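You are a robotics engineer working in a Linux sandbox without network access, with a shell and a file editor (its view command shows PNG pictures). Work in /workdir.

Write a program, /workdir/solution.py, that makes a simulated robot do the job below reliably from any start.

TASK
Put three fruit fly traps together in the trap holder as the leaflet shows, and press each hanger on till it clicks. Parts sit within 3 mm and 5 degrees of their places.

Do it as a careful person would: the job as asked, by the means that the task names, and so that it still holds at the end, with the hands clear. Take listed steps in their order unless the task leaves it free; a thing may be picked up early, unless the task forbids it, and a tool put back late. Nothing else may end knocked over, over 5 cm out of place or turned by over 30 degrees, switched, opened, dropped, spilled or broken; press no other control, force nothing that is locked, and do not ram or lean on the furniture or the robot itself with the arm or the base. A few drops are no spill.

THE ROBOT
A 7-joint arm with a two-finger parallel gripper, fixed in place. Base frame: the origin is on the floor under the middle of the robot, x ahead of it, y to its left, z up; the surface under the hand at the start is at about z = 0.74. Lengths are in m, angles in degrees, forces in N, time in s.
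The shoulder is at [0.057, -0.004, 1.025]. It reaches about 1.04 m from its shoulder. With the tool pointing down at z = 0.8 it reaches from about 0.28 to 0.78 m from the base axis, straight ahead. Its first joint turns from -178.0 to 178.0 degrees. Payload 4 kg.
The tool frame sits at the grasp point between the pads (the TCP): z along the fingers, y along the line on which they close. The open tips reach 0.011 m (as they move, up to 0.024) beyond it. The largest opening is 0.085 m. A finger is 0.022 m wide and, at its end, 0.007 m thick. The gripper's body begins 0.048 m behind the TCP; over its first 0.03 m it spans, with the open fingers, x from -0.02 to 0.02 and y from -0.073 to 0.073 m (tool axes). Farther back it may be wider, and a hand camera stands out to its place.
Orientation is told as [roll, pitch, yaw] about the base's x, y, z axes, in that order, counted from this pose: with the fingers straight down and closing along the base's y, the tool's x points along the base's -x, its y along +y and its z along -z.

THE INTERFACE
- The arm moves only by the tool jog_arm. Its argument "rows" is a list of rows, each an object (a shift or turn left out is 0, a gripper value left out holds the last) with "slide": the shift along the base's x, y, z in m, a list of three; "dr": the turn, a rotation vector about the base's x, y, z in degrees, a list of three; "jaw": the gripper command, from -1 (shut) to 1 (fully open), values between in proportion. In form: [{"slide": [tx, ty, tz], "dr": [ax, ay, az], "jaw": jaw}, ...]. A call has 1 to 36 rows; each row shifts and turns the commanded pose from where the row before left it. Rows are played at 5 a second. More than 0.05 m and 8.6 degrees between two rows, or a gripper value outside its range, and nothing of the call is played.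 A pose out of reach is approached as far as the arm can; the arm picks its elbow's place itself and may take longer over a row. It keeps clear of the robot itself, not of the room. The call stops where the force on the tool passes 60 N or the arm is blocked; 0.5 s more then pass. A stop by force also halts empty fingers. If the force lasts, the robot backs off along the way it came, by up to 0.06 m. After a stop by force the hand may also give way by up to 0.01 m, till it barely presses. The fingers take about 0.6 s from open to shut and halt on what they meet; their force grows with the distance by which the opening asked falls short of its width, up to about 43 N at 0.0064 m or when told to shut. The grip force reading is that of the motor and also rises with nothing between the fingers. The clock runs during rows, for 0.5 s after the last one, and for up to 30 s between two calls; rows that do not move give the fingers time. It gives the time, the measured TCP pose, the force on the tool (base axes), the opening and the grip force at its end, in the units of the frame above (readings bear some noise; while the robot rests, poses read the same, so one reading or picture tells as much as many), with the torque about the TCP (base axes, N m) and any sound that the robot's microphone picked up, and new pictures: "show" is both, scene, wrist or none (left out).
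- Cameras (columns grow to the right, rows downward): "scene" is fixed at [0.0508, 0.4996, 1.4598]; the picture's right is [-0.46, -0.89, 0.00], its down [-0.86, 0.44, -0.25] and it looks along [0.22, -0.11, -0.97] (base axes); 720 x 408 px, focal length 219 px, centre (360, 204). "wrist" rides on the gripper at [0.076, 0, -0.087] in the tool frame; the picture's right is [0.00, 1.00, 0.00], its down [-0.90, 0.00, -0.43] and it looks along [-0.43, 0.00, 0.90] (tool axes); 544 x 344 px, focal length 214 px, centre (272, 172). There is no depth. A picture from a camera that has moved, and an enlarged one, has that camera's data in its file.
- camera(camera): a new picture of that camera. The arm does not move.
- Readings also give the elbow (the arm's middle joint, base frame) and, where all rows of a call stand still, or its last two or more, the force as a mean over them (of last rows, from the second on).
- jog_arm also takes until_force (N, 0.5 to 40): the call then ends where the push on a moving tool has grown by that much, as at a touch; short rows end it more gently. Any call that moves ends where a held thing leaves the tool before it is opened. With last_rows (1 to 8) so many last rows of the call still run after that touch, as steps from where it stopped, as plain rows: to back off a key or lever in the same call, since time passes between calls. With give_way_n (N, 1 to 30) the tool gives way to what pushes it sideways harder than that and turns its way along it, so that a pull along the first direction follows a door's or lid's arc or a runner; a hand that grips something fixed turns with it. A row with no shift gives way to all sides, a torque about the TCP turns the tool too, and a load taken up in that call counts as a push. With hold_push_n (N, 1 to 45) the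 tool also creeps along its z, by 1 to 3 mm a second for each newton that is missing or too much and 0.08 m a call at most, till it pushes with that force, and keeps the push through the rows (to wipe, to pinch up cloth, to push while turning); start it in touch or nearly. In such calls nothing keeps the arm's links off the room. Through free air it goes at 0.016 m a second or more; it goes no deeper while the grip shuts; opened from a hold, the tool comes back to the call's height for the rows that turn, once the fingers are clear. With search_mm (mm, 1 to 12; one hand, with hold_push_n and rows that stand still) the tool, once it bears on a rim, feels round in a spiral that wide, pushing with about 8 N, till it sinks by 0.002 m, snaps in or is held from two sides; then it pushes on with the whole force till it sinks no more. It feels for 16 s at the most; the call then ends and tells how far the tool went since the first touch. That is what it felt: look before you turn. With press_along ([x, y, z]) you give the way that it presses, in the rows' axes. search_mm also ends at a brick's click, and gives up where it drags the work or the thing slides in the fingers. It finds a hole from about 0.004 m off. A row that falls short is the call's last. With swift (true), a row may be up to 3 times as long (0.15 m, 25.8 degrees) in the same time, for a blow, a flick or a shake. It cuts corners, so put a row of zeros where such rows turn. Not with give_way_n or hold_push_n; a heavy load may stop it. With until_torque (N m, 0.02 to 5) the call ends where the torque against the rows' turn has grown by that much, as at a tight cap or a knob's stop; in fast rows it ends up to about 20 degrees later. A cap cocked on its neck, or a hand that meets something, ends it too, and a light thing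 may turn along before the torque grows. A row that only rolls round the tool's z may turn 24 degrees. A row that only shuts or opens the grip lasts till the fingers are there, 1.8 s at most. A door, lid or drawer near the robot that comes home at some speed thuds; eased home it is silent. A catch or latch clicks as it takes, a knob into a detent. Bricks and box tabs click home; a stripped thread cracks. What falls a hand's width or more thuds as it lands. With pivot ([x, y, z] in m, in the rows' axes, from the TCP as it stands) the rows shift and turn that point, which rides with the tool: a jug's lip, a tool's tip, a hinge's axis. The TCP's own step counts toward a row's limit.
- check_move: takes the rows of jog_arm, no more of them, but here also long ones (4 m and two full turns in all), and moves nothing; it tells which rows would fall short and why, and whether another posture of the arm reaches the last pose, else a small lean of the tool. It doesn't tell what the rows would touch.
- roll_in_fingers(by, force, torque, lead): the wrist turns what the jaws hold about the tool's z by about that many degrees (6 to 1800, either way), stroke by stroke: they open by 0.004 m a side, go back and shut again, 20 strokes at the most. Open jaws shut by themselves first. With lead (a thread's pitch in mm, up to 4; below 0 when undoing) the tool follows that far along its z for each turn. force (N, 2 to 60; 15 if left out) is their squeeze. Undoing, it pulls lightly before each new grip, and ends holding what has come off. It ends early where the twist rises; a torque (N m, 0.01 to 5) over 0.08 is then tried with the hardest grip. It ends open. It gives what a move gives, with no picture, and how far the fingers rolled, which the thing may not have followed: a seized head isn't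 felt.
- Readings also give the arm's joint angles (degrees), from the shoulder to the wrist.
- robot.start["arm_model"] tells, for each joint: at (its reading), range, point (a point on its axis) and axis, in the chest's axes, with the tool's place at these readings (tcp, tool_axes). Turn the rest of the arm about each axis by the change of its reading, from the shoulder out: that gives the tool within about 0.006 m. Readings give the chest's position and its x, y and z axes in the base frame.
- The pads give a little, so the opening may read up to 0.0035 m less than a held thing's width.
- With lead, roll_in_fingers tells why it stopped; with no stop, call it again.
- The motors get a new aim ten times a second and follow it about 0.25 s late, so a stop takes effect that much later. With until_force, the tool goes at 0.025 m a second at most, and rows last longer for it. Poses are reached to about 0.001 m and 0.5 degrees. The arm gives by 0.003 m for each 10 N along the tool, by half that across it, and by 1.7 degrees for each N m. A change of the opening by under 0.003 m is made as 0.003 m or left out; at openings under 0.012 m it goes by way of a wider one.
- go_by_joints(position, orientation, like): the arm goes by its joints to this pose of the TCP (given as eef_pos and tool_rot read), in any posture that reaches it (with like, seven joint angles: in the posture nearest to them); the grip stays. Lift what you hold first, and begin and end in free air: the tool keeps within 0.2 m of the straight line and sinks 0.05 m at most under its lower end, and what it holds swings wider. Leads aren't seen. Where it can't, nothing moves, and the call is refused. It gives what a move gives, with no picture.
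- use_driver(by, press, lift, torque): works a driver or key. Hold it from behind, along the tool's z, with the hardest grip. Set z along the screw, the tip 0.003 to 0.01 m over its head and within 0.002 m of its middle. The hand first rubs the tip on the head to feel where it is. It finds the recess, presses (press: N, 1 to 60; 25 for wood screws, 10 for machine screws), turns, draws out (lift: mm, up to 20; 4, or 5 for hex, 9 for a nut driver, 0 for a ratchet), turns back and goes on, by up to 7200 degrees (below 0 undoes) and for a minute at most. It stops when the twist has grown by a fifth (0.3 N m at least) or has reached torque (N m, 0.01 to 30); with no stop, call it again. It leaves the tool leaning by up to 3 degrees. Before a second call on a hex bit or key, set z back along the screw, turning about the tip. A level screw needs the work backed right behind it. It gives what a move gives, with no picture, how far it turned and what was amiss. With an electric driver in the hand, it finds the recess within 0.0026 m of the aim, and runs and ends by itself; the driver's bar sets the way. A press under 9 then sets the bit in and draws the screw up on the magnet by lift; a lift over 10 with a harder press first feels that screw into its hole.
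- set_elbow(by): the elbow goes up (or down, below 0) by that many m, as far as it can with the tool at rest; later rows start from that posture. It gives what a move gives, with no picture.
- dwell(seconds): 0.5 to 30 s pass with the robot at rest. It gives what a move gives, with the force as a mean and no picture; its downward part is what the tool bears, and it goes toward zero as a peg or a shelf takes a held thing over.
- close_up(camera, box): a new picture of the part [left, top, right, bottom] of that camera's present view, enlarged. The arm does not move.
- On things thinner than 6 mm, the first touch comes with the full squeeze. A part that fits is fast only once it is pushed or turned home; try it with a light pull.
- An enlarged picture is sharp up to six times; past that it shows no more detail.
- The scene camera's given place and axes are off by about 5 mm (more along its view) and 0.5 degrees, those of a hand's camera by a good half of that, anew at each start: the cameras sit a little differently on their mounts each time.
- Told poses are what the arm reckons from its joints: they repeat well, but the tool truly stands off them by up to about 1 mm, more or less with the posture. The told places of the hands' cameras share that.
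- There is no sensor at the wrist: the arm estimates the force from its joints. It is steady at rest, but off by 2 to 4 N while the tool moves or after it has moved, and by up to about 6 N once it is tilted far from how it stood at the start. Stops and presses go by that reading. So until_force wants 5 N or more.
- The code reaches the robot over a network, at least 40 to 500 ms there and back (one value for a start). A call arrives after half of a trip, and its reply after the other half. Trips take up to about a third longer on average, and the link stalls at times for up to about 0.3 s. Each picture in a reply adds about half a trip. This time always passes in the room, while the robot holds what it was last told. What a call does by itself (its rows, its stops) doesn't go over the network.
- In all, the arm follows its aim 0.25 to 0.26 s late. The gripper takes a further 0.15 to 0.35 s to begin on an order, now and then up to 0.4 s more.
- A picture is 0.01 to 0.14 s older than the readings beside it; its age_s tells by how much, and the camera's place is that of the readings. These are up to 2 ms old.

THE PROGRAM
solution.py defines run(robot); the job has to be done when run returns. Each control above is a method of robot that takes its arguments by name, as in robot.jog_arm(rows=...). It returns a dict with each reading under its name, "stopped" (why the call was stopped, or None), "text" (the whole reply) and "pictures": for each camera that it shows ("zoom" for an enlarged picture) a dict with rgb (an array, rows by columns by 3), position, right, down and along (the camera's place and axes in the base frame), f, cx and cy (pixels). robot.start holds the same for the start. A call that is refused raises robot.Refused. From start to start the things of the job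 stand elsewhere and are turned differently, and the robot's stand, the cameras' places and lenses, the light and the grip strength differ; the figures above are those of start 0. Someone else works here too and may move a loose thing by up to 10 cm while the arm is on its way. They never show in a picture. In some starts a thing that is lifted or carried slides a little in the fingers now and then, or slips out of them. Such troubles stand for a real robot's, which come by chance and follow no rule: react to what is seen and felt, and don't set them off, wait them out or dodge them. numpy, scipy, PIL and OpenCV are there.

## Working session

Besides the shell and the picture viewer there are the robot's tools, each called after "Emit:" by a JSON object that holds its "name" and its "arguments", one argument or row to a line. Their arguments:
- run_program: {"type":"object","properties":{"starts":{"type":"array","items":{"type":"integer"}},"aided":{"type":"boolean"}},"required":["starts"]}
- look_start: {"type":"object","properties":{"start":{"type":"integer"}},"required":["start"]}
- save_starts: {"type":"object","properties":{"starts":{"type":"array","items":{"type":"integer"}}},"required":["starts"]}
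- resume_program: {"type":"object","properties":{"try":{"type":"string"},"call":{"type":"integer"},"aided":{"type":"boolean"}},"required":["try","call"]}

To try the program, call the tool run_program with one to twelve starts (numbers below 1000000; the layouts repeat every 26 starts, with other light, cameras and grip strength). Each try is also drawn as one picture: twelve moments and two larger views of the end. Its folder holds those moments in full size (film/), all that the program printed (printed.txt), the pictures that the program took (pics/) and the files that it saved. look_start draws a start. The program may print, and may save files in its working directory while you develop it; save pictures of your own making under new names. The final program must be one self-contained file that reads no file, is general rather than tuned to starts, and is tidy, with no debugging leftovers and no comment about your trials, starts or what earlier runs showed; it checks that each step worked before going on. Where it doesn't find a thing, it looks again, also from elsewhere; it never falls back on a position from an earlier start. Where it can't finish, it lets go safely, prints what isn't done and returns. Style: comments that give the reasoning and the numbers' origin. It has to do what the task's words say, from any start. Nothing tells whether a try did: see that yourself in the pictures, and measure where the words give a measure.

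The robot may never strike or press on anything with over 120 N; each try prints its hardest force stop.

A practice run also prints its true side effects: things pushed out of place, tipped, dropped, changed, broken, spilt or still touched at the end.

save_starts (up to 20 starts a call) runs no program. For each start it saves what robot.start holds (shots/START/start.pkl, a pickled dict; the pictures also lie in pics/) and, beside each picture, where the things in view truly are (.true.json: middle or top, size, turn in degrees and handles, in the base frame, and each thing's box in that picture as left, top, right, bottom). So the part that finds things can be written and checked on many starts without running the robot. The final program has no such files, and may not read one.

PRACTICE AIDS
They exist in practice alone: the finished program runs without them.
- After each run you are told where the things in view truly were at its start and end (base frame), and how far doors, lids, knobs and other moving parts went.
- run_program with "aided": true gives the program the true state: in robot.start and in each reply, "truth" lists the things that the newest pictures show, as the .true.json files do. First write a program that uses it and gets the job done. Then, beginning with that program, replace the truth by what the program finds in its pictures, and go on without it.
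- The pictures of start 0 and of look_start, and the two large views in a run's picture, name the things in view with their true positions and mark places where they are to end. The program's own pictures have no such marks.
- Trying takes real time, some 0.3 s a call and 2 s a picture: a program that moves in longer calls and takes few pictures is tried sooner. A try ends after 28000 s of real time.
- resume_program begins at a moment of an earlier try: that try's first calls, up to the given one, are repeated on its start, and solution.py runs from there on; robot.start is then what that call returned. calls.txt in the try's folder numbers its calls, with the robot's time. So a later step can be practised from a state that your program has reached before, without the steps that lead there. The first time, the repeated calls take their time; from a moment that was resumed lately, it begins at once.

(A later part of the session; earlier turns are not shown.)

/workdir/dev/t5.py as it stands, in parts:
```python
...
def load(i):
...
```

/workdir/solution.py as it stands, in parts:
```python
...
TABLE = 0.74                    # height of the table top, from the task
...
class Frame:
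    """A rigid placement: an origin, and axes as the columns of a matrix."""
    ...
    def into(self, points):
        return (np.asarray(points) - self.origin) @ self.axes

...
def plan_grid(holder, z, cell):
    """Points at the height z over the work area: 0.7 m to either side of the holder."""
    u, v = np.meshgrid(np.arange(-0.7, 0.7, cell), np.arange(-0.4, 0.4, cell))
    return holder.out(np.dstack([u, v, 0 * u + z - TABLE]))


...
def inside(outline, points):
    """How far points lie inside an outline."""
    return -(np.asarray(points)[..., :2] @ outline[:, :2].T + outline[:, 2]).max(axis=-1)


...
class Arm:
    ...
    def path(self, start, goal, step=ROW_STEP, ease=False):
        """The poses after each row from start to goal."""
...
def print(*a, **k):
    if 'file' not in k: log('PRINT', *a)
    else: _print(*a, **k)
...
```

```bash
cd /workdir && grep -B6 -A2 "#301 n17" runs/016_start2/log.txt | cut -c1-190; echo; grep -B7 "#42 n26" runs/016_start8/log.txt | cut -c1-190; echo;  grep -B7 "#680 n22" runs/016_start8/log.txt | cut -c1-190; echo; sed -n '295,303p' runs/016_start2/calls.txt | cut -c1-200; echo; grep -B3 -A14 "#257 n5" runs/016_start4/log.txt | cut -c1-190
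```

```text
[850]   v77 gauge dome found [0.73, 0.73] moved[-0.3 -0.1  0.3] 0.2deg err[-0.7  0.2 -1. ] tilt 0.1/0
[850]   v78 fit stem found 0.99 moved[-0.3  0.   0. ] err[-0.3 -0.3  0.5] tilt 0.0/0
[864]   v79 admit dome found 0.62 moved[-0.5 -0.7  0.5] err[-0.5  0.   1. ] tilt 0.0/0
[905]   v80 identify hanger q0.80 at[  0.4 -23.3] err[0.1 0.3 0.5] tilt 90.0/90 yaw -119.6/-29.0
[905] #296 grip hanger at[  0.4 -23.3   1.1] tilt90 c1.84 p-40 h10.5 i2 take(sw101 l50 r0) leave(sw53 l-40) to[-22. -22.   0.] tilt0
[916]   route z0.81 r0.37>0.37>0.47>0.47 z0.81 cpu0.1
[916]   #301 n17 stop=stopped in row 3: the held thing left the tool; the commande at[ -0.4 -22.1   7.1] F[-0.8  1.1  0.3] o16.0 
[918] PRINT Looking again, since a free move ended early: stopped in row 3: the held thing left the tool; the commanded pose is now the measured one.
[918] #301 free_hand holding False o16.0

[77]   v12 identify hanger q0.63 at[4.9 9.9] err[-1.9  0.1  0.5] tilt 89.8/90 yaw 1.3/-82.0
[86]   v13 identify hanger q0.82 at[ 5. 10.] err[-1.   0.1  0.4] tilt 90.1/90 yaw 11.3/-82.0
[97]   v14 identify hanger q0.58 at[4.9 9.9] err[-2.3  0.3  0.5] tilt 90.0/90 yaw 0.3/-82.0
[105]   v15 identify hanger q0.73 at[ 5.1 10. ] err[-0.2  0.   0.5] tilt 90.2/90 yaw 12.8/-82.0
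[105] #37 grip hanger at[ 5.1 10.   1.1] tilt90 c2.65 p-40 h10.5 i2 take(sw42 l50 r0) leave(sw71 l-40) to[-24. -24.   0.] tilt0
[115]   route z0.83 r0.64>0.62>0.46>0.46 z0.81 cpu0.4
[115]   #42 n26 stop=stopped in row 26: the held thing left the tool; the command at[-25.2 -24.7   6.7] F[-0.1  0.2  0.6] o16.1 

[2350]   v232 fit stem found 0.99 moved[-0.   0.2 -0. ] err[-0.5  0.8  0.5] tilt 0.0/0
[2364]   #667 n2 stop=None at[-12.6   0.2  15.6] F[-0.5  0.  17.5] o22.9 snap
[2367]   pressed: clicked True sank 4.0 F1.5
[2371]   v233 admit hanger found 0.97 moved[ 0.4  0.4 -0.8] err[-0.1  0.1 -0.3] tilt 0.0/0 yaw -44.9/135.0
[2399]   v234 identify hanger q0.69 at[6.5 6.8] err[-0.7  0.2  0.5] tilt 90.0/90 yaw -60.9/-153.0
[2399] #675 grip hanger at[6.5 6.8 1.1] tilt90 c1.37 p-90 h0.5 i4 take(sw-20 l0 r-15) leave(sw-49 l0) to[  7.1 -14.9   1.1] tilt90
[2419]   route z0.90 r0.64>0.64>0.40>0.40 z0.81 cpu0.8
[2419]   #680 n22 stop=stopped in row 16: the held thing left the tool; the command at[  7.  -14.7  15.6] F[0.5 2.4 0.2] o16.1 thud

295 905.2 s set_elbow
296 905.4 s close_up
297 908.6 s jog_arm
298 912.5 s jog_arm
299 914.6 s jog_arm
300 916.5 s jog_arm
301 917.8 s jog_arm
302 923.1 s jog_arm
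303 924.1 s set_elbow

[716] #249 grip hanger at[  3.8 -18.1   1.1] tilt90 c1.74 p-40 h10.5 i2 take(sw53 l50 r0) leave(sw50 l-40) to[-16. -18.   0.] tilt0
[728]   route z0.81 r0.36>0.36>0.41>0.41 z0.81 cpu0.1
[732]   v69 gauge hanger found [0.55, 0.53] moved[-0.7  0.  -0.3] 0.0deg err[ 0.1 -0.4  2.8] tilt 0.2/0 yaw -50.1/132.0
[734]   #257 n5 stop=stopped in row 5: the force on the tool changed by as much a at[-17.4 -17.6   3.1] F[-0.3  1.1  0.7] o22.4 
[744]   v70 identify hanger q0.75 at[-16.1 -18. ] err[-0.2 -0.5  0.4] tilt 0.0/0 yaw 132.0/132.0
[744] #262 grip hanger at[-16.1 -18.    1.5] tilt0 c0.51 p0 h2.5 i0 take(sw64 l0 r-0) leave(sw77 l0) to[-12.5   0.   13. ] tilt0
[754]   route z0.79 r0.40>0.40>0.40>0.49 z0.92 cpu0.1
[758]   v71 gauge hanger found [0.97, 0.95] moved[-0.7 -0.   0.3] 0.0deg err[ 1.  -0.6 -0.4] tilt 0.5/0 yaw 134.3/135.0
[758]   v72 fit stem found 0.96 moved[ 0.4  0.  -0. ] err[ 0.4 -0.5  0.5] tilt 0.0/0
[781]   pressed: clicked False sank 8.3 F5.3
[785]   v73 admit hanger found 0.98 moved[ 0.4 -0.2  0.3] err[ 0.4 -0.7 -1.2] tilt 0.0/0 yaw -43.8/139.0
[788] #295 grip hanger at[-12.5   0.   14.5] tilt0 c0.51 p0 h2.5 i0 take(sw79 l0 r-0) leave(sw79 l0) to[-12.5   0.   13. ] tilt0
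[795]   v74 gauge hanger found [0.95, 0.8] moved[-0.4 -0.  -0.6] 0.1deg err[ 0.2 -1.2 -0.9] tilt 0.1/0 yaw -42.7/139.0
[813]   pressed: clicked False sank 4.3 F4.5
[818]   v75 admit hanger found 0.96 moved[-0.  -0.5  0.2] err[-0.1 -1.1 -1.3] tilt 0.0/0 yaw -43.5/138.0
[821] #321 grip hanger at[-12.5  -0.2  14.5] tilt0 c0.51 p0 h2.5 i0 take(sw79 l0 r-0) leave(sw79 l0) to[-12.5  -0.2  13. ] tilt0
[828]   v76 gauge hanger found [0.93, 0.92] moved[-0.2 -0.  -0.7] 0.1deg err[ 0.5 -0.5 -0.7] tilt 0.2/0 yaw -43.2/138.0
[847]   pressed: clicked False sank 5.0 F5.3
```

```bash
cd /workdir && for k in 2 5 8 10 11; do grep -E "grip |left the tool; the c" runs/016_start$k/log.txt | grep -v PRINT | grep -B1 "left the tool" | grep -v '^--' | cut -c1-165 | sed 's/stop=stopped in//; s/: the held thing left the tool; the comm[a-z]*//'; done; echo; grep -h "pressed" runs/016_start*/log.txt | awk '{print $4,$6,$7}' | tr '\n' ';'
```

```text
[152] #41 grip bowl at[-24.3 -23.7   2.9] tilt0 c0.05 p0 h104.5 i0 take(sw-54 l0 r-0) leave(sw-46 l0) to[-12.5   0.    1.2] tilt0
[163]   #46 n15  row 5 at[-22.3 -16.7  17.4] F[-1.4  1.4  0.8] o2.3 
[905] #296 grip hanger at[  0.4 -23.3   1.1] tilt90 c1.84 p-40 h10.5 i2 take(sw101 l50 r0) leave(sw53 l-40) to[-22. -22.   0.] tilt0
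[916]   #301 n17  row 3 at[ -0.4 -22.1   7.1] F[-0.8  1.1  0.3] o16.0 
[368] #142 grip plug at[ -7.3 -17.2   1.6] tilt0 c0.36 p0 h16.5 i0 take(sw-3 l0 r-0) leave(sw-3 l0) to[-12.6  -0.1   6.7] tilt0
[379]   #147 n11  row 6 at[-10.9 -12.5  13.6] F[-1.8  0.4  0.3] o25.2 
[468] #182 grip plug at[ 3.8 -9.7  1.6] tilt0 c0.40 p0 h16.5 i0 take(sw-46 l0 r-0) leave(sw-35 l0) to[-0.   0.   6.7] tilt0
[479]   #187 n16  row 12 at[  0.3 -11.3  13.6] F[-2.4 -0.6 -0.7] o26.4 
[105] #37 grip hanger at[ 5.1 10.   1.1] tilt90 c2.65 p-40 h10.5 i2 take(sw42 l50 r0) leave(sw71 l-40) to[-24. -24.   0.] tilt0
[115]   #42 n26  row 26 at[-25.2 -24.7   6.7] F[-0.1  0.2  0.6] o16.1 
[924] #233 grip bowl at[-34.5 -14.9   2.9] tilt0 c0.05 p0 h104.5 i0 take(sw57 l0 r-0) leave(sw53 l0) to[-12.5  -0.    1.2] tilt0
[933]   #237 n6  row 6 at[-34.5 -15.   15.4] F[ 0.7  1.7 -0.4] o2.3 
[2399] #675 grip hanger at[6.5 6.8 1.1] tilt90 c1.37 p-90 h0.5 i4 take(sw-20 l0 r-15) leave(sw-49 l0) to[  7.1 -14.9   1.1] tilt90
[2419]   #680 n22  row 16 at[  7.  -14.7  15.6] F[0.5 2.4 0.2] o16.1 thud
[54] #26 grip bowl at[-46.1   0.8   2.9] tilt0 c0.04 p0 h104.5 i0 take(sw50 l0 r-0) leave(sw51 l0) to[-12.5   0.    1.2] tilt0
[65]   #31 n18  row 5 at[-39.5   2.2  17.6] F[ 0.6  0.3 -0.1] o3.2 
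[101] #46 grip bowl at[-50.4 -13.3   2.9] tilt0 c0.34 p10 h104.5 i0 take(sw-5 l10 r-0) leave(sw-5 l10) to[0.  0.  1.2] tilt0
[112]   #51 n32  row 7 at[-39.2 -22.6  20.4] F[-0.1  1.1 -0.8] o1.6 

True 3.6 F-0.8;True 3.4 F-0.7;True 3.8 F-1.8;False 7.7 F4.6;True 5.8 F1.4;True 3.8 F-0.4;True 7.5 F5.6;True 5.0 F-0.6;True 5.2 F-0.6;True 4.1 F0.2;True 4.2 F1.5;True 4.1 F0.7;True 3.5 F1.6;True 3.9 F3.1;True 3.9 F2.7;True 3.9 F2.0;True 3.5 F1.6;False 8.3 F5.3;False 4.3 F4.5;False 5.0 F5.3;False 4.3 F5.4;True 3.6 F-0.1;True 7.5 F5.2;False 8.0 F4.4;False 4.5 F5.5;False 4.6 F6.0;True 5.3 F-1.0;True 4.1 F0.6;True 3.8 F1.1;True 3.3 F1.0;True 4.0 F1.5;True 4.1 F0.5;True 4.1 F1.5;True 3.3 F1.5;True 4.0 F1.2;
```

```bash
cd /workdir && sed -n '38,44p' runs/016_start8/calls.txt; python3 - <<'E'
import pickle,sys;sys.path.insert(0,'.')
from solution import *
np.set_printoptions(precision=1,suppress=True,linewidth=200)
for k in (2,8,10,12,4):
    S=pickle.load(open(f'runs/016_start{k}/V.pkl','rb'))['scene'];H=Frame(*S['holder'])
    g=plan_grid(H,TABLE,.005);L=H.into(g[inside(S['outline'],g)>0]);print(k,H.origin*100,L.min(0)[:2]*100,L.max(0)[:2]*100,'leaflet',H.into(S['leaflet'][0])*100)
E
cat > dev/t_watch.py <<'E'
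import numpy as np
np.set_printoptions(precision=1, suppress=True)
def run(robot):
    for i in range(12):
        r = robot.camera(camera='scene')
        print(round(r['time_s'], 2), [(np.array(t['centre']) * 100, t['tilt'], t['yaw']) for t in r['truth'] if 'hanger' in t['name'] and t['centre'][0] < .4 and not (abs(t['centre'][0] - .194) < .003)])
E
cp dev/t_watch.py solution.py
```

```text
38 107.5 s jog_arm
39 111.4 s jog_arm
40 113.5 s jog_arm
41 115.4 s jog_arm
42 121.7 s jog_arm
43 127.8 s jog_arm
44 129.0 s set_elbow
```

Emit:
{"name": "resume_program", "arguments": {
  "try": "016_start8",
  "call": 42,
  "aided": true
}}

```text
start 8: the program crashed; ended at 122 s after 1 calls; force stops 0; side effects: trap hanger on the floor; picture: runs/017_start8/film.png
truly, at the start (base frame, m): trap bowl middle [0.277, 0.777, 0.804], turned -156.0 degrees; lure cage middle [0.147, 0.402, 0.751], turned 140.0 degrees; lure plug middle [0.214, 0.38, 0.756], turned 132.0 degrees; trap dome middle [0.591, 0.345, 0.779], turned -41.0 degrees; trap bowl middle [-0.056, 0.713, 0.804], turned -26.0 degrees; lure cage middle [0.345, 0.281, 0.751], turned 139.0 degrees; lure plug middle [0.205, 0.662, 0.756], turned 107.0 degrees; trap dome middle [0.573, 0.046, 0.779], turned 99.0 degrees; trap bowl middle [0.032, 0.591, 0.804], turned 52.0 degrees; lure cage middle [0.374, 0.172, 0.751], turned 125.0 degrees; lure plug middle [0.158, 0.569, 0.756], turned -81.0 degrees; trap dome middle [0.519, 0.191, 0.779], turned 163.0 degrees; trap hanger middle [0.474, 0.454, 0.751], turned -153.0 degrees; trap hanger middle [0.488, 0.486, 0.751], turned -82.0 degrees; trap hanger middle [0.194, 0.458, 0.751], turned 10.0 degrees
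truly, at the end (base frame, m): trap bowl middle [0.277, 0.777, 0.804], turned -156.0 degrees; lure cage middle [0.147, 0.402, 0.751], turned 140.0 degrees; lure plug middle [0.214, 0.38, 0.756], turned 132.0 degrees; trap dome middle [0.591, 0.345, 0.779], turned -41.0 degrees; trap bowl middle [-0.056, 0.713, 0.804], turned -26.0 degrees; lure cage middle [0.345, 0.281, 0.751], turned 139.0 degrees; lure plug middle [0.205, 0.662, 0.756], turned 107.0 degrees; trap dome middle [0.573, 0.046, 0.779], turned 99.0 degrees; trap bowl middle [0.032, 0.591, 0.804], turned 52.0 degrees; lure cage middle [0.374, 0.172, 0.751], turned 125.0 degrees; lure plug middle [0.158, 0.569, 0.756], turned -81.0 degrees; trap dome middle [0.519, 0.191, 0.779], turned 163.0 degrees; trap hanger middle [0.474, 0.454, 0.751], turned -153.0 degrees; trap hanger middle [0.194, 0.458, 0.751], turned 10.0 degrees
Traceback (most recent call last):
  File "solution.py", line 6, in run
    print(round(r['time_s'], 2), [(np.array(t['centre']) * 100, t['tilt'], t['yaw']) for t in r['truth'] if 'hanger' in t['name'] and t['centre'][0] < .4 and not (abs(t['centre'][0] - .194) < .003)])
                ~^^^^^^^^^^
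KeyError: 'time_s'
```

```bash
cd /workdir; ls; wc -l src/*.py dev/*.py; cat build.sh devbuild.sh
```

```text
build.sh
dev
devbuild.sh
lib0.py
log.txt
m1.png
m2.png
mont.py
o000.jpg
old
pics
runs
shots
solution.py
src
start0
t
   149 src/a_geom.py
   179 src/b_shapes.py
   169 src/c_view.py
   276 src/d_find.py
   132 src/e_arm.py
   323 src/f_plan.py
   224 src/g_eyes.py
   369 src/h_job.py
    47 dev/cal1.py
    36 dev/cal2.py
    38 dev/cal3.py
     9 dev/draw.py
    15 dev/hand.py
   131 dev/hook.py
    91 dev/meas.py
    17 dev/t1.py
    15 dev/t2.py
    28 dev/t3.py
    19 dev/t4.py
    36 dev/t5.py
    36 dev/t6.py
    27 dev/t7.py
    27 dev/t_collect.py
     8 dev/t_mast.py
    11 dev/t_push.py
     6 dev/t_watch.py
  2418 total
#!/bin/bash
# usage: build.sh [tail file]   concatenates the sources into solution.py
cd /workdir; cat src/[a-y]_*.py ${1:-} > solution.py; python3 -c "import ast;ast.parse(open('solution.py').read())"
#!/bin/bash
# usage: devbuild.sh p_drop p_hard p_skew
cd /workdir; sed "s/DEV_SETTINGS/${1:-0}, ${2:-0}, ${3:-0}/" dev/hook.py > /tmp/hook.py; ./build.sh /tmp/hook.py
```

```bash
cd /workdir; cat src/a_geom.py src/b_shapes.py
```

```text
"""Put three fruit fly traps together in the trap holder.

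The leaflet's order is: the three bowls into the rings, then onto each bowl's
stem a lure cage (open side up), a lure plug, a dome and last a hanger, whose
eye lies along the holder and which is pressed on till it clicks.

Everything is found with the wrist camera, by fitting the outlines of the
parts to the edges in its pictures.  Lengths are in m and angles in degrees
unless a name or comment says otherwise.
"""
import contextlib
import functools
import itertools
import math
from dataclasses import dataclass, replace

import cv2
import numpy as np
from scipy.optimize import least_squares
from scipy.spatial import ConvexHull, cKDTree
from scipy.spatial.transform import Rotation

MM = 1e-3
UP = np.array([0.0, 0.0, 1.0])
FLAT = np.eye(3)[:2]            # the two level directions
TABLE = 0.74                    # height of the table top, from the task


class Failure(Exception):
    """A step that could not be done."""


class Mishap(Exception):
    """Something went otherwise than planned; after a fresh look the step can be tried anew."""


# ---------------------------------------------------------------- geometry

def unit(v):
    return v / np.maximum(np.linalg.norm(v, axis=-1, keepdims=True), 1e-12)


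def turn(axis, angle):
    """Rotation matrix about 'x', 'y' or 'z'."""
    i, j = {'x': (1, 2), 'y': (2, 0), 'z': (0, 1)}[axis]
    matrix, cos, sin = np.eye(3), math.cos(math.radians(angle)), math.sin(math.radians(angle))
    matrix[i, i], matrix[i, j], matrix[j, i], matrix[j, j] = cos, -sin, sin, cos
    return matrix


def rotvec(vector):
    """Rotation matrix of a rotation vector in radians."""
    return Rotation.from_rotvec(vector).as_matrix()


def wrap(angle, period=360.0):
    return (angle + period / 2) % period - period / 2


def bearing(v):
    return math.degrees(math.atan2(v[1], v[0]))


def level(angle):
    """Level unit vector with this bearing."""
    return turn('z', angle)[:, 0]


def apart(a, b):
    """Distance of two points seen from above."""
    return math.hypot(a[0] - b[0], a[1] - b[1])


def at_height(point, z):
    return np.array([point[0], point[1], z])


def lattice(directions, reach, step):
    """Shifts of up to reach along each of the directions."""
    ticks = np.arange(-int(reach / step), int(reach / step) + 1) * step
    return np.array(list(itertools.product(ticks, repeat=len(directions)))) @ np.array(directions)


@dataclass(frozen=True)
class Frame:
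    """A rigid placement: an origin, and axes as the columns of a matrix."""
    origin: np.ndarray
    axes: np.ndarray

    def out(self, points):
        return np.asarray(points) @ self.axes.T + self.origin

    def into(self, points):
        return (np.asarray(points) - self.origin) @ self.axes

    def __matmul__(self, other):
        return Frame(self.out(other.origin), self.axes @ other.axes)

    def inverse(self):
        return Frame(-self.origin @ self.axes, self.axes.T)

    def shifted(self, by):
        return Frame(self.origin + by, self.axes)

    def turned(self, rotation, pivot):
        return Frame(pivot + rotation @ (self.origin - pivot), rotation @ self.axes)

    @property
    def axis(self):
        return self.axes[:, 2]

    @property
    def tilt(self):
        return float(np.degrees(np.arccos(np.clip(self.axes[2, 2], -1, 1))))


ORIGIN = Frame(np.zeros(3), np.eye(3))


@dataclass(frozen=True)
class Pose:
    """A pose of the hand.

    heading: bearing of the camera's side of the hand (the tool's x);
    lean:    the fingers point toward the heading by this much;
    roll:    the fingers point to the left of the heading by this much.
    """
    tcp: np.ndarray
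    heading: float
    lean: float = 0.0
    roll: float = 0.0

    def frame(self):
        axes = turn('z', self.heading) @ turn('x', self.roll) @ turn('y', -self.lean)
        return Frame(self.tcp, axes * [1, -1, -1])

    @staticmethod
    def of(frame):
        x, y, z = frame.axes.T
        return Pose(frame.origin, bearing(y) + 90, bearing([-z[2], x[2]]), -math.degrees(math.asin(y[2])))

    def shifted(self, by):
        return replace(self, tcp=self.tcp + by)

    def backed(self, by):
        """The pose drawn back along the fingers."""
        return self.shifted(-by * self.frame.axis)


# ---------------------------------------------------------------- the parts

class Shape:
    """A turned part.  Its own frame has the origin in the middle of its foot, z up.

    profile: (radius, height) corners in mm, round the section, outside first;
    hidden:  corners that show no edge worth fitting;
    bulk:    (radius, from, to) cylinders in mm that enclose it, for clearances;
    band:    (width, from, to) in mm of the straight stretch by which it is gripped;
    tilts:   the tilts of its axis at which it can rest on a table;
    clear:   its far edges show through it.
    """
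    GRID = 5000                 # cells a metre of the section's bitmap

    def __init__(self, name, profile, bulk, band=(0, 0, 0), tilts=(), hidden=(), clear=False):
        self.name, self.hidden, self.clear = name, hidden, clear
        self.width, *self.band = np.array(band) * MM
        self.profile = np.array(profile, float) * MM
        self.bulk = np.array(bulk, float) * MM
        self.radius, self.height = self.bulk[:, 0].max(), self.bulk[:, 2].max()
        radii, lows, highs = self.bulk.T
        self.middle = np.average((lows + highs) / 2, weights=radii ** 2 * (highs - lows)) * UP
        # For each way to rest, the tilt and the height of the foot's middle above the table.
        self.rests = [(tilt, (self.profile @ level(tilt - 90)[:2]).max()) for tilt in tilts]
        size = (self.profile.max(axis=0) * self.GRID).astype(int) + 4
        section = np.zeros(size[::-1], np.uint8)
        corners = np.round((self.profile * self.GRID + [0, 1]) * 16).astype(np.int32)
        cv2.fillPoly(section, [corners], 1, shift=4)
        self.section = cv2.erode(section, np.ones((3, 3), np.uint8)) > 0

    def surface(self):
        """Points on it, so close together that no finger fits between them."""
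        rings = [point for a, b in zip(self.profile, self.profile[1:])
                 for point in np.linspace(a, b, int(np.linalg.norm(b - a) / (11 * MM)) + 1, endpoint=False)]
        return np.concatenate([self.circle(r, z, 8 * MM)[0] for r, z in rings + [self.profile[-1]] if r > 0])

    @staticmethod
    def circle(radius, height, spacing):
        a = np.linspace(0, 2 * np.pi, max(12, int(2 * np.pi * radius / spacing)), endpoint=False)
        cos, sin = np.cos(a), np.sin(a)
        return np.c_[radius * cos, radius * sin, height + 0 * a], np.c_[-sin, cos, 0 * a]

    def contours(self, eye, spacing):
        """(points, tangents) of the corner circles and of the walls' outlines."""
        lines = [self.circle(r, z, spacing) for i, (r, z) in enumerate(self.profile)
                 if r > 0 and i not in self.hidden]
        for (r0, z0), (r1, z1) in zip(self.profile, self.profile[1:]):
            if r0 == 0 or z1 - z0 < 3 * MM:
                continue
            grazing = (r0 + (eye[2] - z0) * (r1 - r0) / (z1 - z0)) / max(np.hypot(*eye[:2]), 1e-6)
            if abs(grazing) >= 1:
                continue
            count = int((z1 - z0) / spacing) + 1
            for side in (-1, 1):
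                outward = level(bearing(eye) + side * np.degrees(np.arccos(grazing)))
                run = outward * (r1 - r0) + UP * (z1 - z0)
                points = outward * r0 + UP * z0 + (np.arange(count)[:, None] + 0.5) / count * run
                lines.append((points, np.tile(unit(run), (count, 1))))
        return lines

    def edges(self, eye, spacing=1.5 * MM):
        """Points and tangents of the edges that can be seen from eye (own frame)."""
        points, tangents = (np.concatenate(column) for column in zip(*self.contours(eye, spacing)))
        if self.clear:
            return points, tangents
        steps = np.r_[np.arange(0.8, 10, 0.7), np.arange(10, 2.2 * self.radius / MM, 1.5)] * MM
        rays = points[:, None] + steps[None, :, None] * unit(eye - points)[:, None]
        rows = np.clip(np.round(rays[..., 2] * self.GRID + 1).astype(int), 0, self.section.shape[0] - 1)
        columns = np.minimum(np.round(np.hypot(rays[..., 0], rays[..., 1]) * self.GRID).astype(int),
                             self.section.shape[1] - 1)
        seen = ~self.section[rows, columns].any(axis=1)
        return points[seen], tangents[seen]

    def convex_pieces(self):
        """Point sets whose convex hulls together make up the part's silhouette."""
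        top = int(np.argmax(self.profile[:, 1]))
        rings = [self.circle(r, z, 5 * MM)[0] for r, z in self.profile[:top + 1]]
        return [np.r_[a, b] for a, b in zip(rings, rings[1:])]

    def distance(self, points):
        """Distance of points (own frame) from the enclosing cylinders."""
        across, along = np.hypot(points[..., 0], points[..., 1]), points[..., 2]
        return np.min([np.hypot(np.maximum(across - r, 0), np.maximum(np.maximum(low - along, along - high), 0))
                       for r, low, high in self.bulk], axis=0)


class HangerShape(Shape):
    """The hanger's cap with its eye, a wire ring in the part's xz plane."""
    EYE_HEIGHT, EYE_RADIUS, WIRE = 26 * MM, 7 * MM, 2.2 * MM

    def surface(self):
        """With the eye turned any way."""
        eye = [self.circle(r * MM, z * MM, 8 * MM)[0] for r, z in ((9, 26), (6, 33), (2, 35))]
        return np.concatenate([super().surface] + eye)

    def wire(self, spacing):
        ring, along = self.circle(self.EYE_RADIUS, 0, spacing)
        return ring[:, [0, 2, 1]] + self.EYE_HEIGHT * UP, along[:, [0, 2, 1]]

    def contours(self, eye, spacing):
        middle, along = self.wire(spacing)
        across = unit(np.cross(along, eye - middle))
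        points = np.r_[middle + self.WIRE * across, middle - self.WIRE * across]
        # Seen nearly edge on, one half of the ring hides the other's outline.
        sight = unit(eye - points)
        gaps = np.linalg.norm(np.cross(self.wire(0.5 * MM)[0][None] - points[:, None], sight[:, None]), axis=2)
        free = gaps.min(axis=1) > 0.9 * self.WIRE
        return super().contours(eye, spacing) + [(points[free], np.r_[along, along][free])]

    def convex_pieces(self):
        middle, _ = self.wire(3 * MM)
        ball = unit(np.array([v for v in itertools.product((-1, 0, 1), repeat=3) if any(v)])) * self.WIRE
        return super().convex_pieces() + [np.r_[a + ball, b + ball] for a, b in zip(middle, np.roll(middle, 1, 0))]


# Profiles measured in enlarged wrist pictures, to about 0.3 mm.
BOWL = Shape('bowl', [(0, 0), (29.3, 0), (30, 11), (39, 36), (45.5, 36), (45.5, 48), (43.7, 48), (41.7, 46),
                      (41.7, 39), (36.5, 39), (27, 4), (15, 4), (9, 46), (5, 46), (5, 127), (3.5, 129), (0, 129)],
             bulk=[(33, 0, 20), (45.5, 20, 48), (5, 48, 129)], band=(10, 95, 127), tilts=(0, 66.5),
             hidden=(2, 3))
CAGE = Shape('cage', [(5.7, 0), (21, 0), (21, 23), (19, 23), (17.7, 21.7), (17.7, 4), (5.7, 4)],
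             bulk=[(21, 0, 23)], band=(42, 0, 23), tilts=(0, 90, 180))
PLUG = Shape('plug', [(6.1, 0), (15, 0), (16.5, 1.5), (16.5, 30.5), (15, 32), (7.8, 32), (6.1, 30.5)],
             bulk=[(16.5, 0, 32)], band=(33, 1, 31), tilts=(0, 90))
DOME = Shape('dome', [(41, 0), (41, 42.5), (33, 54), (12.5, 61.5), (12.5, 79), (5.8, 79)],
             bulk=[(41, 0, 46), (35, 46, 54), (25, 54, 61), (12.5, 61, 79)], band=(25, 62, 79),
             tilts=(0, 90, 127), hidden=(2,), clear=True)
HANGER = HangerShape('hanger', [(5.5, 0), (11.5, 0), (11.5, 16), (9.2, 18), (0, 18), (0, 12), (5.5, 12)],
                     bulk=[(11.5, 0, 18), (9, 18, 35)], band=(23, 0, 16), tilts=(0, 90))
# A ring of the holder, with heights above the table; only its flat top is fitted.
RING = Shape('ring', [(39, 21), (39, 23), (33.9, 23)], bulk=[(39, 0, 23)], hidden=(0,), clear=True)
# The top 30 mm of a bowl's stem, in the bowl's frame.
STEM = Shape('stem', [(5, 99), (5, 127), (3.5, 129), (0, 129), (0, 99)], bulk=[(5, 99, 129)], hidden=(0,))
RING_PITCH = 0.125
BOARD = np.array([0.175, 0.048, 0.012])     # half length, half width, thickness
# The leaflet is an A3 sheet on a stand, leaning back.
LEAFLET_HALF_WIDTH, LEAFLET_HEIGHT, LEAFLET_LEAN = 0.21, 0.265, 25.0

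ORDER = (BOWL, CAGE, PLUG, DOME, HANGER)    # the leaflet's steps 2 to 6
# Height of each part's foot above the bowl's foot in the finished trap: the cage
# sits on the cone, the plug on the cage's floor, the dome on the bowl's ledge
# and the hanger on the dome's neck.
SEAT = {BOWL: 0.0, CAGE: 46 * MM, PLUG: 50 * MM, DOME: 39 * MM, HANGER: 118 * MM}
# The stem's top meets the palm, or the cage's rim the tips, unless these two are gripped by their
# top 8 mm only.  So they are gripped deeper and left to slide down the stem by this much at most.
SLIDE = {CAGE: 5 * MM, PLUG: 5 * MM}


# ---------------------------------------------------------------- the hand

FULL_OPENING = 0.085
BOXES_IN_VIEW = 11              # the fingers' boxes and the palm come before the camera


def tip_reach(opening):
    """How far the tips stand beyond the TCP: they swing on 57 mm links (11 mm open, 24 mm shut)."""
    return np.sqrt(0.0572 ** 2 - (opening / 2 - 0.0055) ** 2) - 0.0326


@functools.lru_cache(maxsize=64)
def hand_boxes(opening):
    """The hand as (low, high) boxes in the tool frame, from its data and a side view."""
    tip, pad = tip_reach(opening), opening / 2
    finger = [((-0.011, pad, tip - 0.008), (0.011, pad + 0.008, tip)),
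              ((-0.011, pad, tip - 0.038), (0.011, pad + 0.014, tip - 0.008)),
              ((-0.016, pad, tip - 0.046), (0.016, pad + 0.018, tip - 0.038)),
              ((-0.020, max(pad - 0.005, 0.004), tip - 0.070), (0.020, pad + 0.036, tip - 0.046)),
              ((-0.020, 0.0, -0.105), (0.020, 0.071, tip - 0.070))]
    mirrored = [((a[0], -b[1], a[2]), (b[0], -a[1], b[2])) for a, b in finger]
    body = [((-0.020, -0.030, -0.105), (0.020, 0.030, -0.048)),     # palm
            ((-0.038, -0.038, -0.20), (0.038, 0.038, -0.105)),      # the gripper's motor
            ((-0.050, -0.050, -0.36), (0.050, 0.050, -0.20)),       # wrist
            ((0.062, -0.014, -0.120), (0.097, 0.014, -0.086)),      # camera
            ((-0.055, -0.018, -0.124), (-0.03, 0.018, -0.086)),     # block opposite the camera
            ((0.03, -0.048, -0.172), (0.078, 0.048, -0.138))]       # sensor bar behind the camera
    return np.array(finger + mirrored + body)
```

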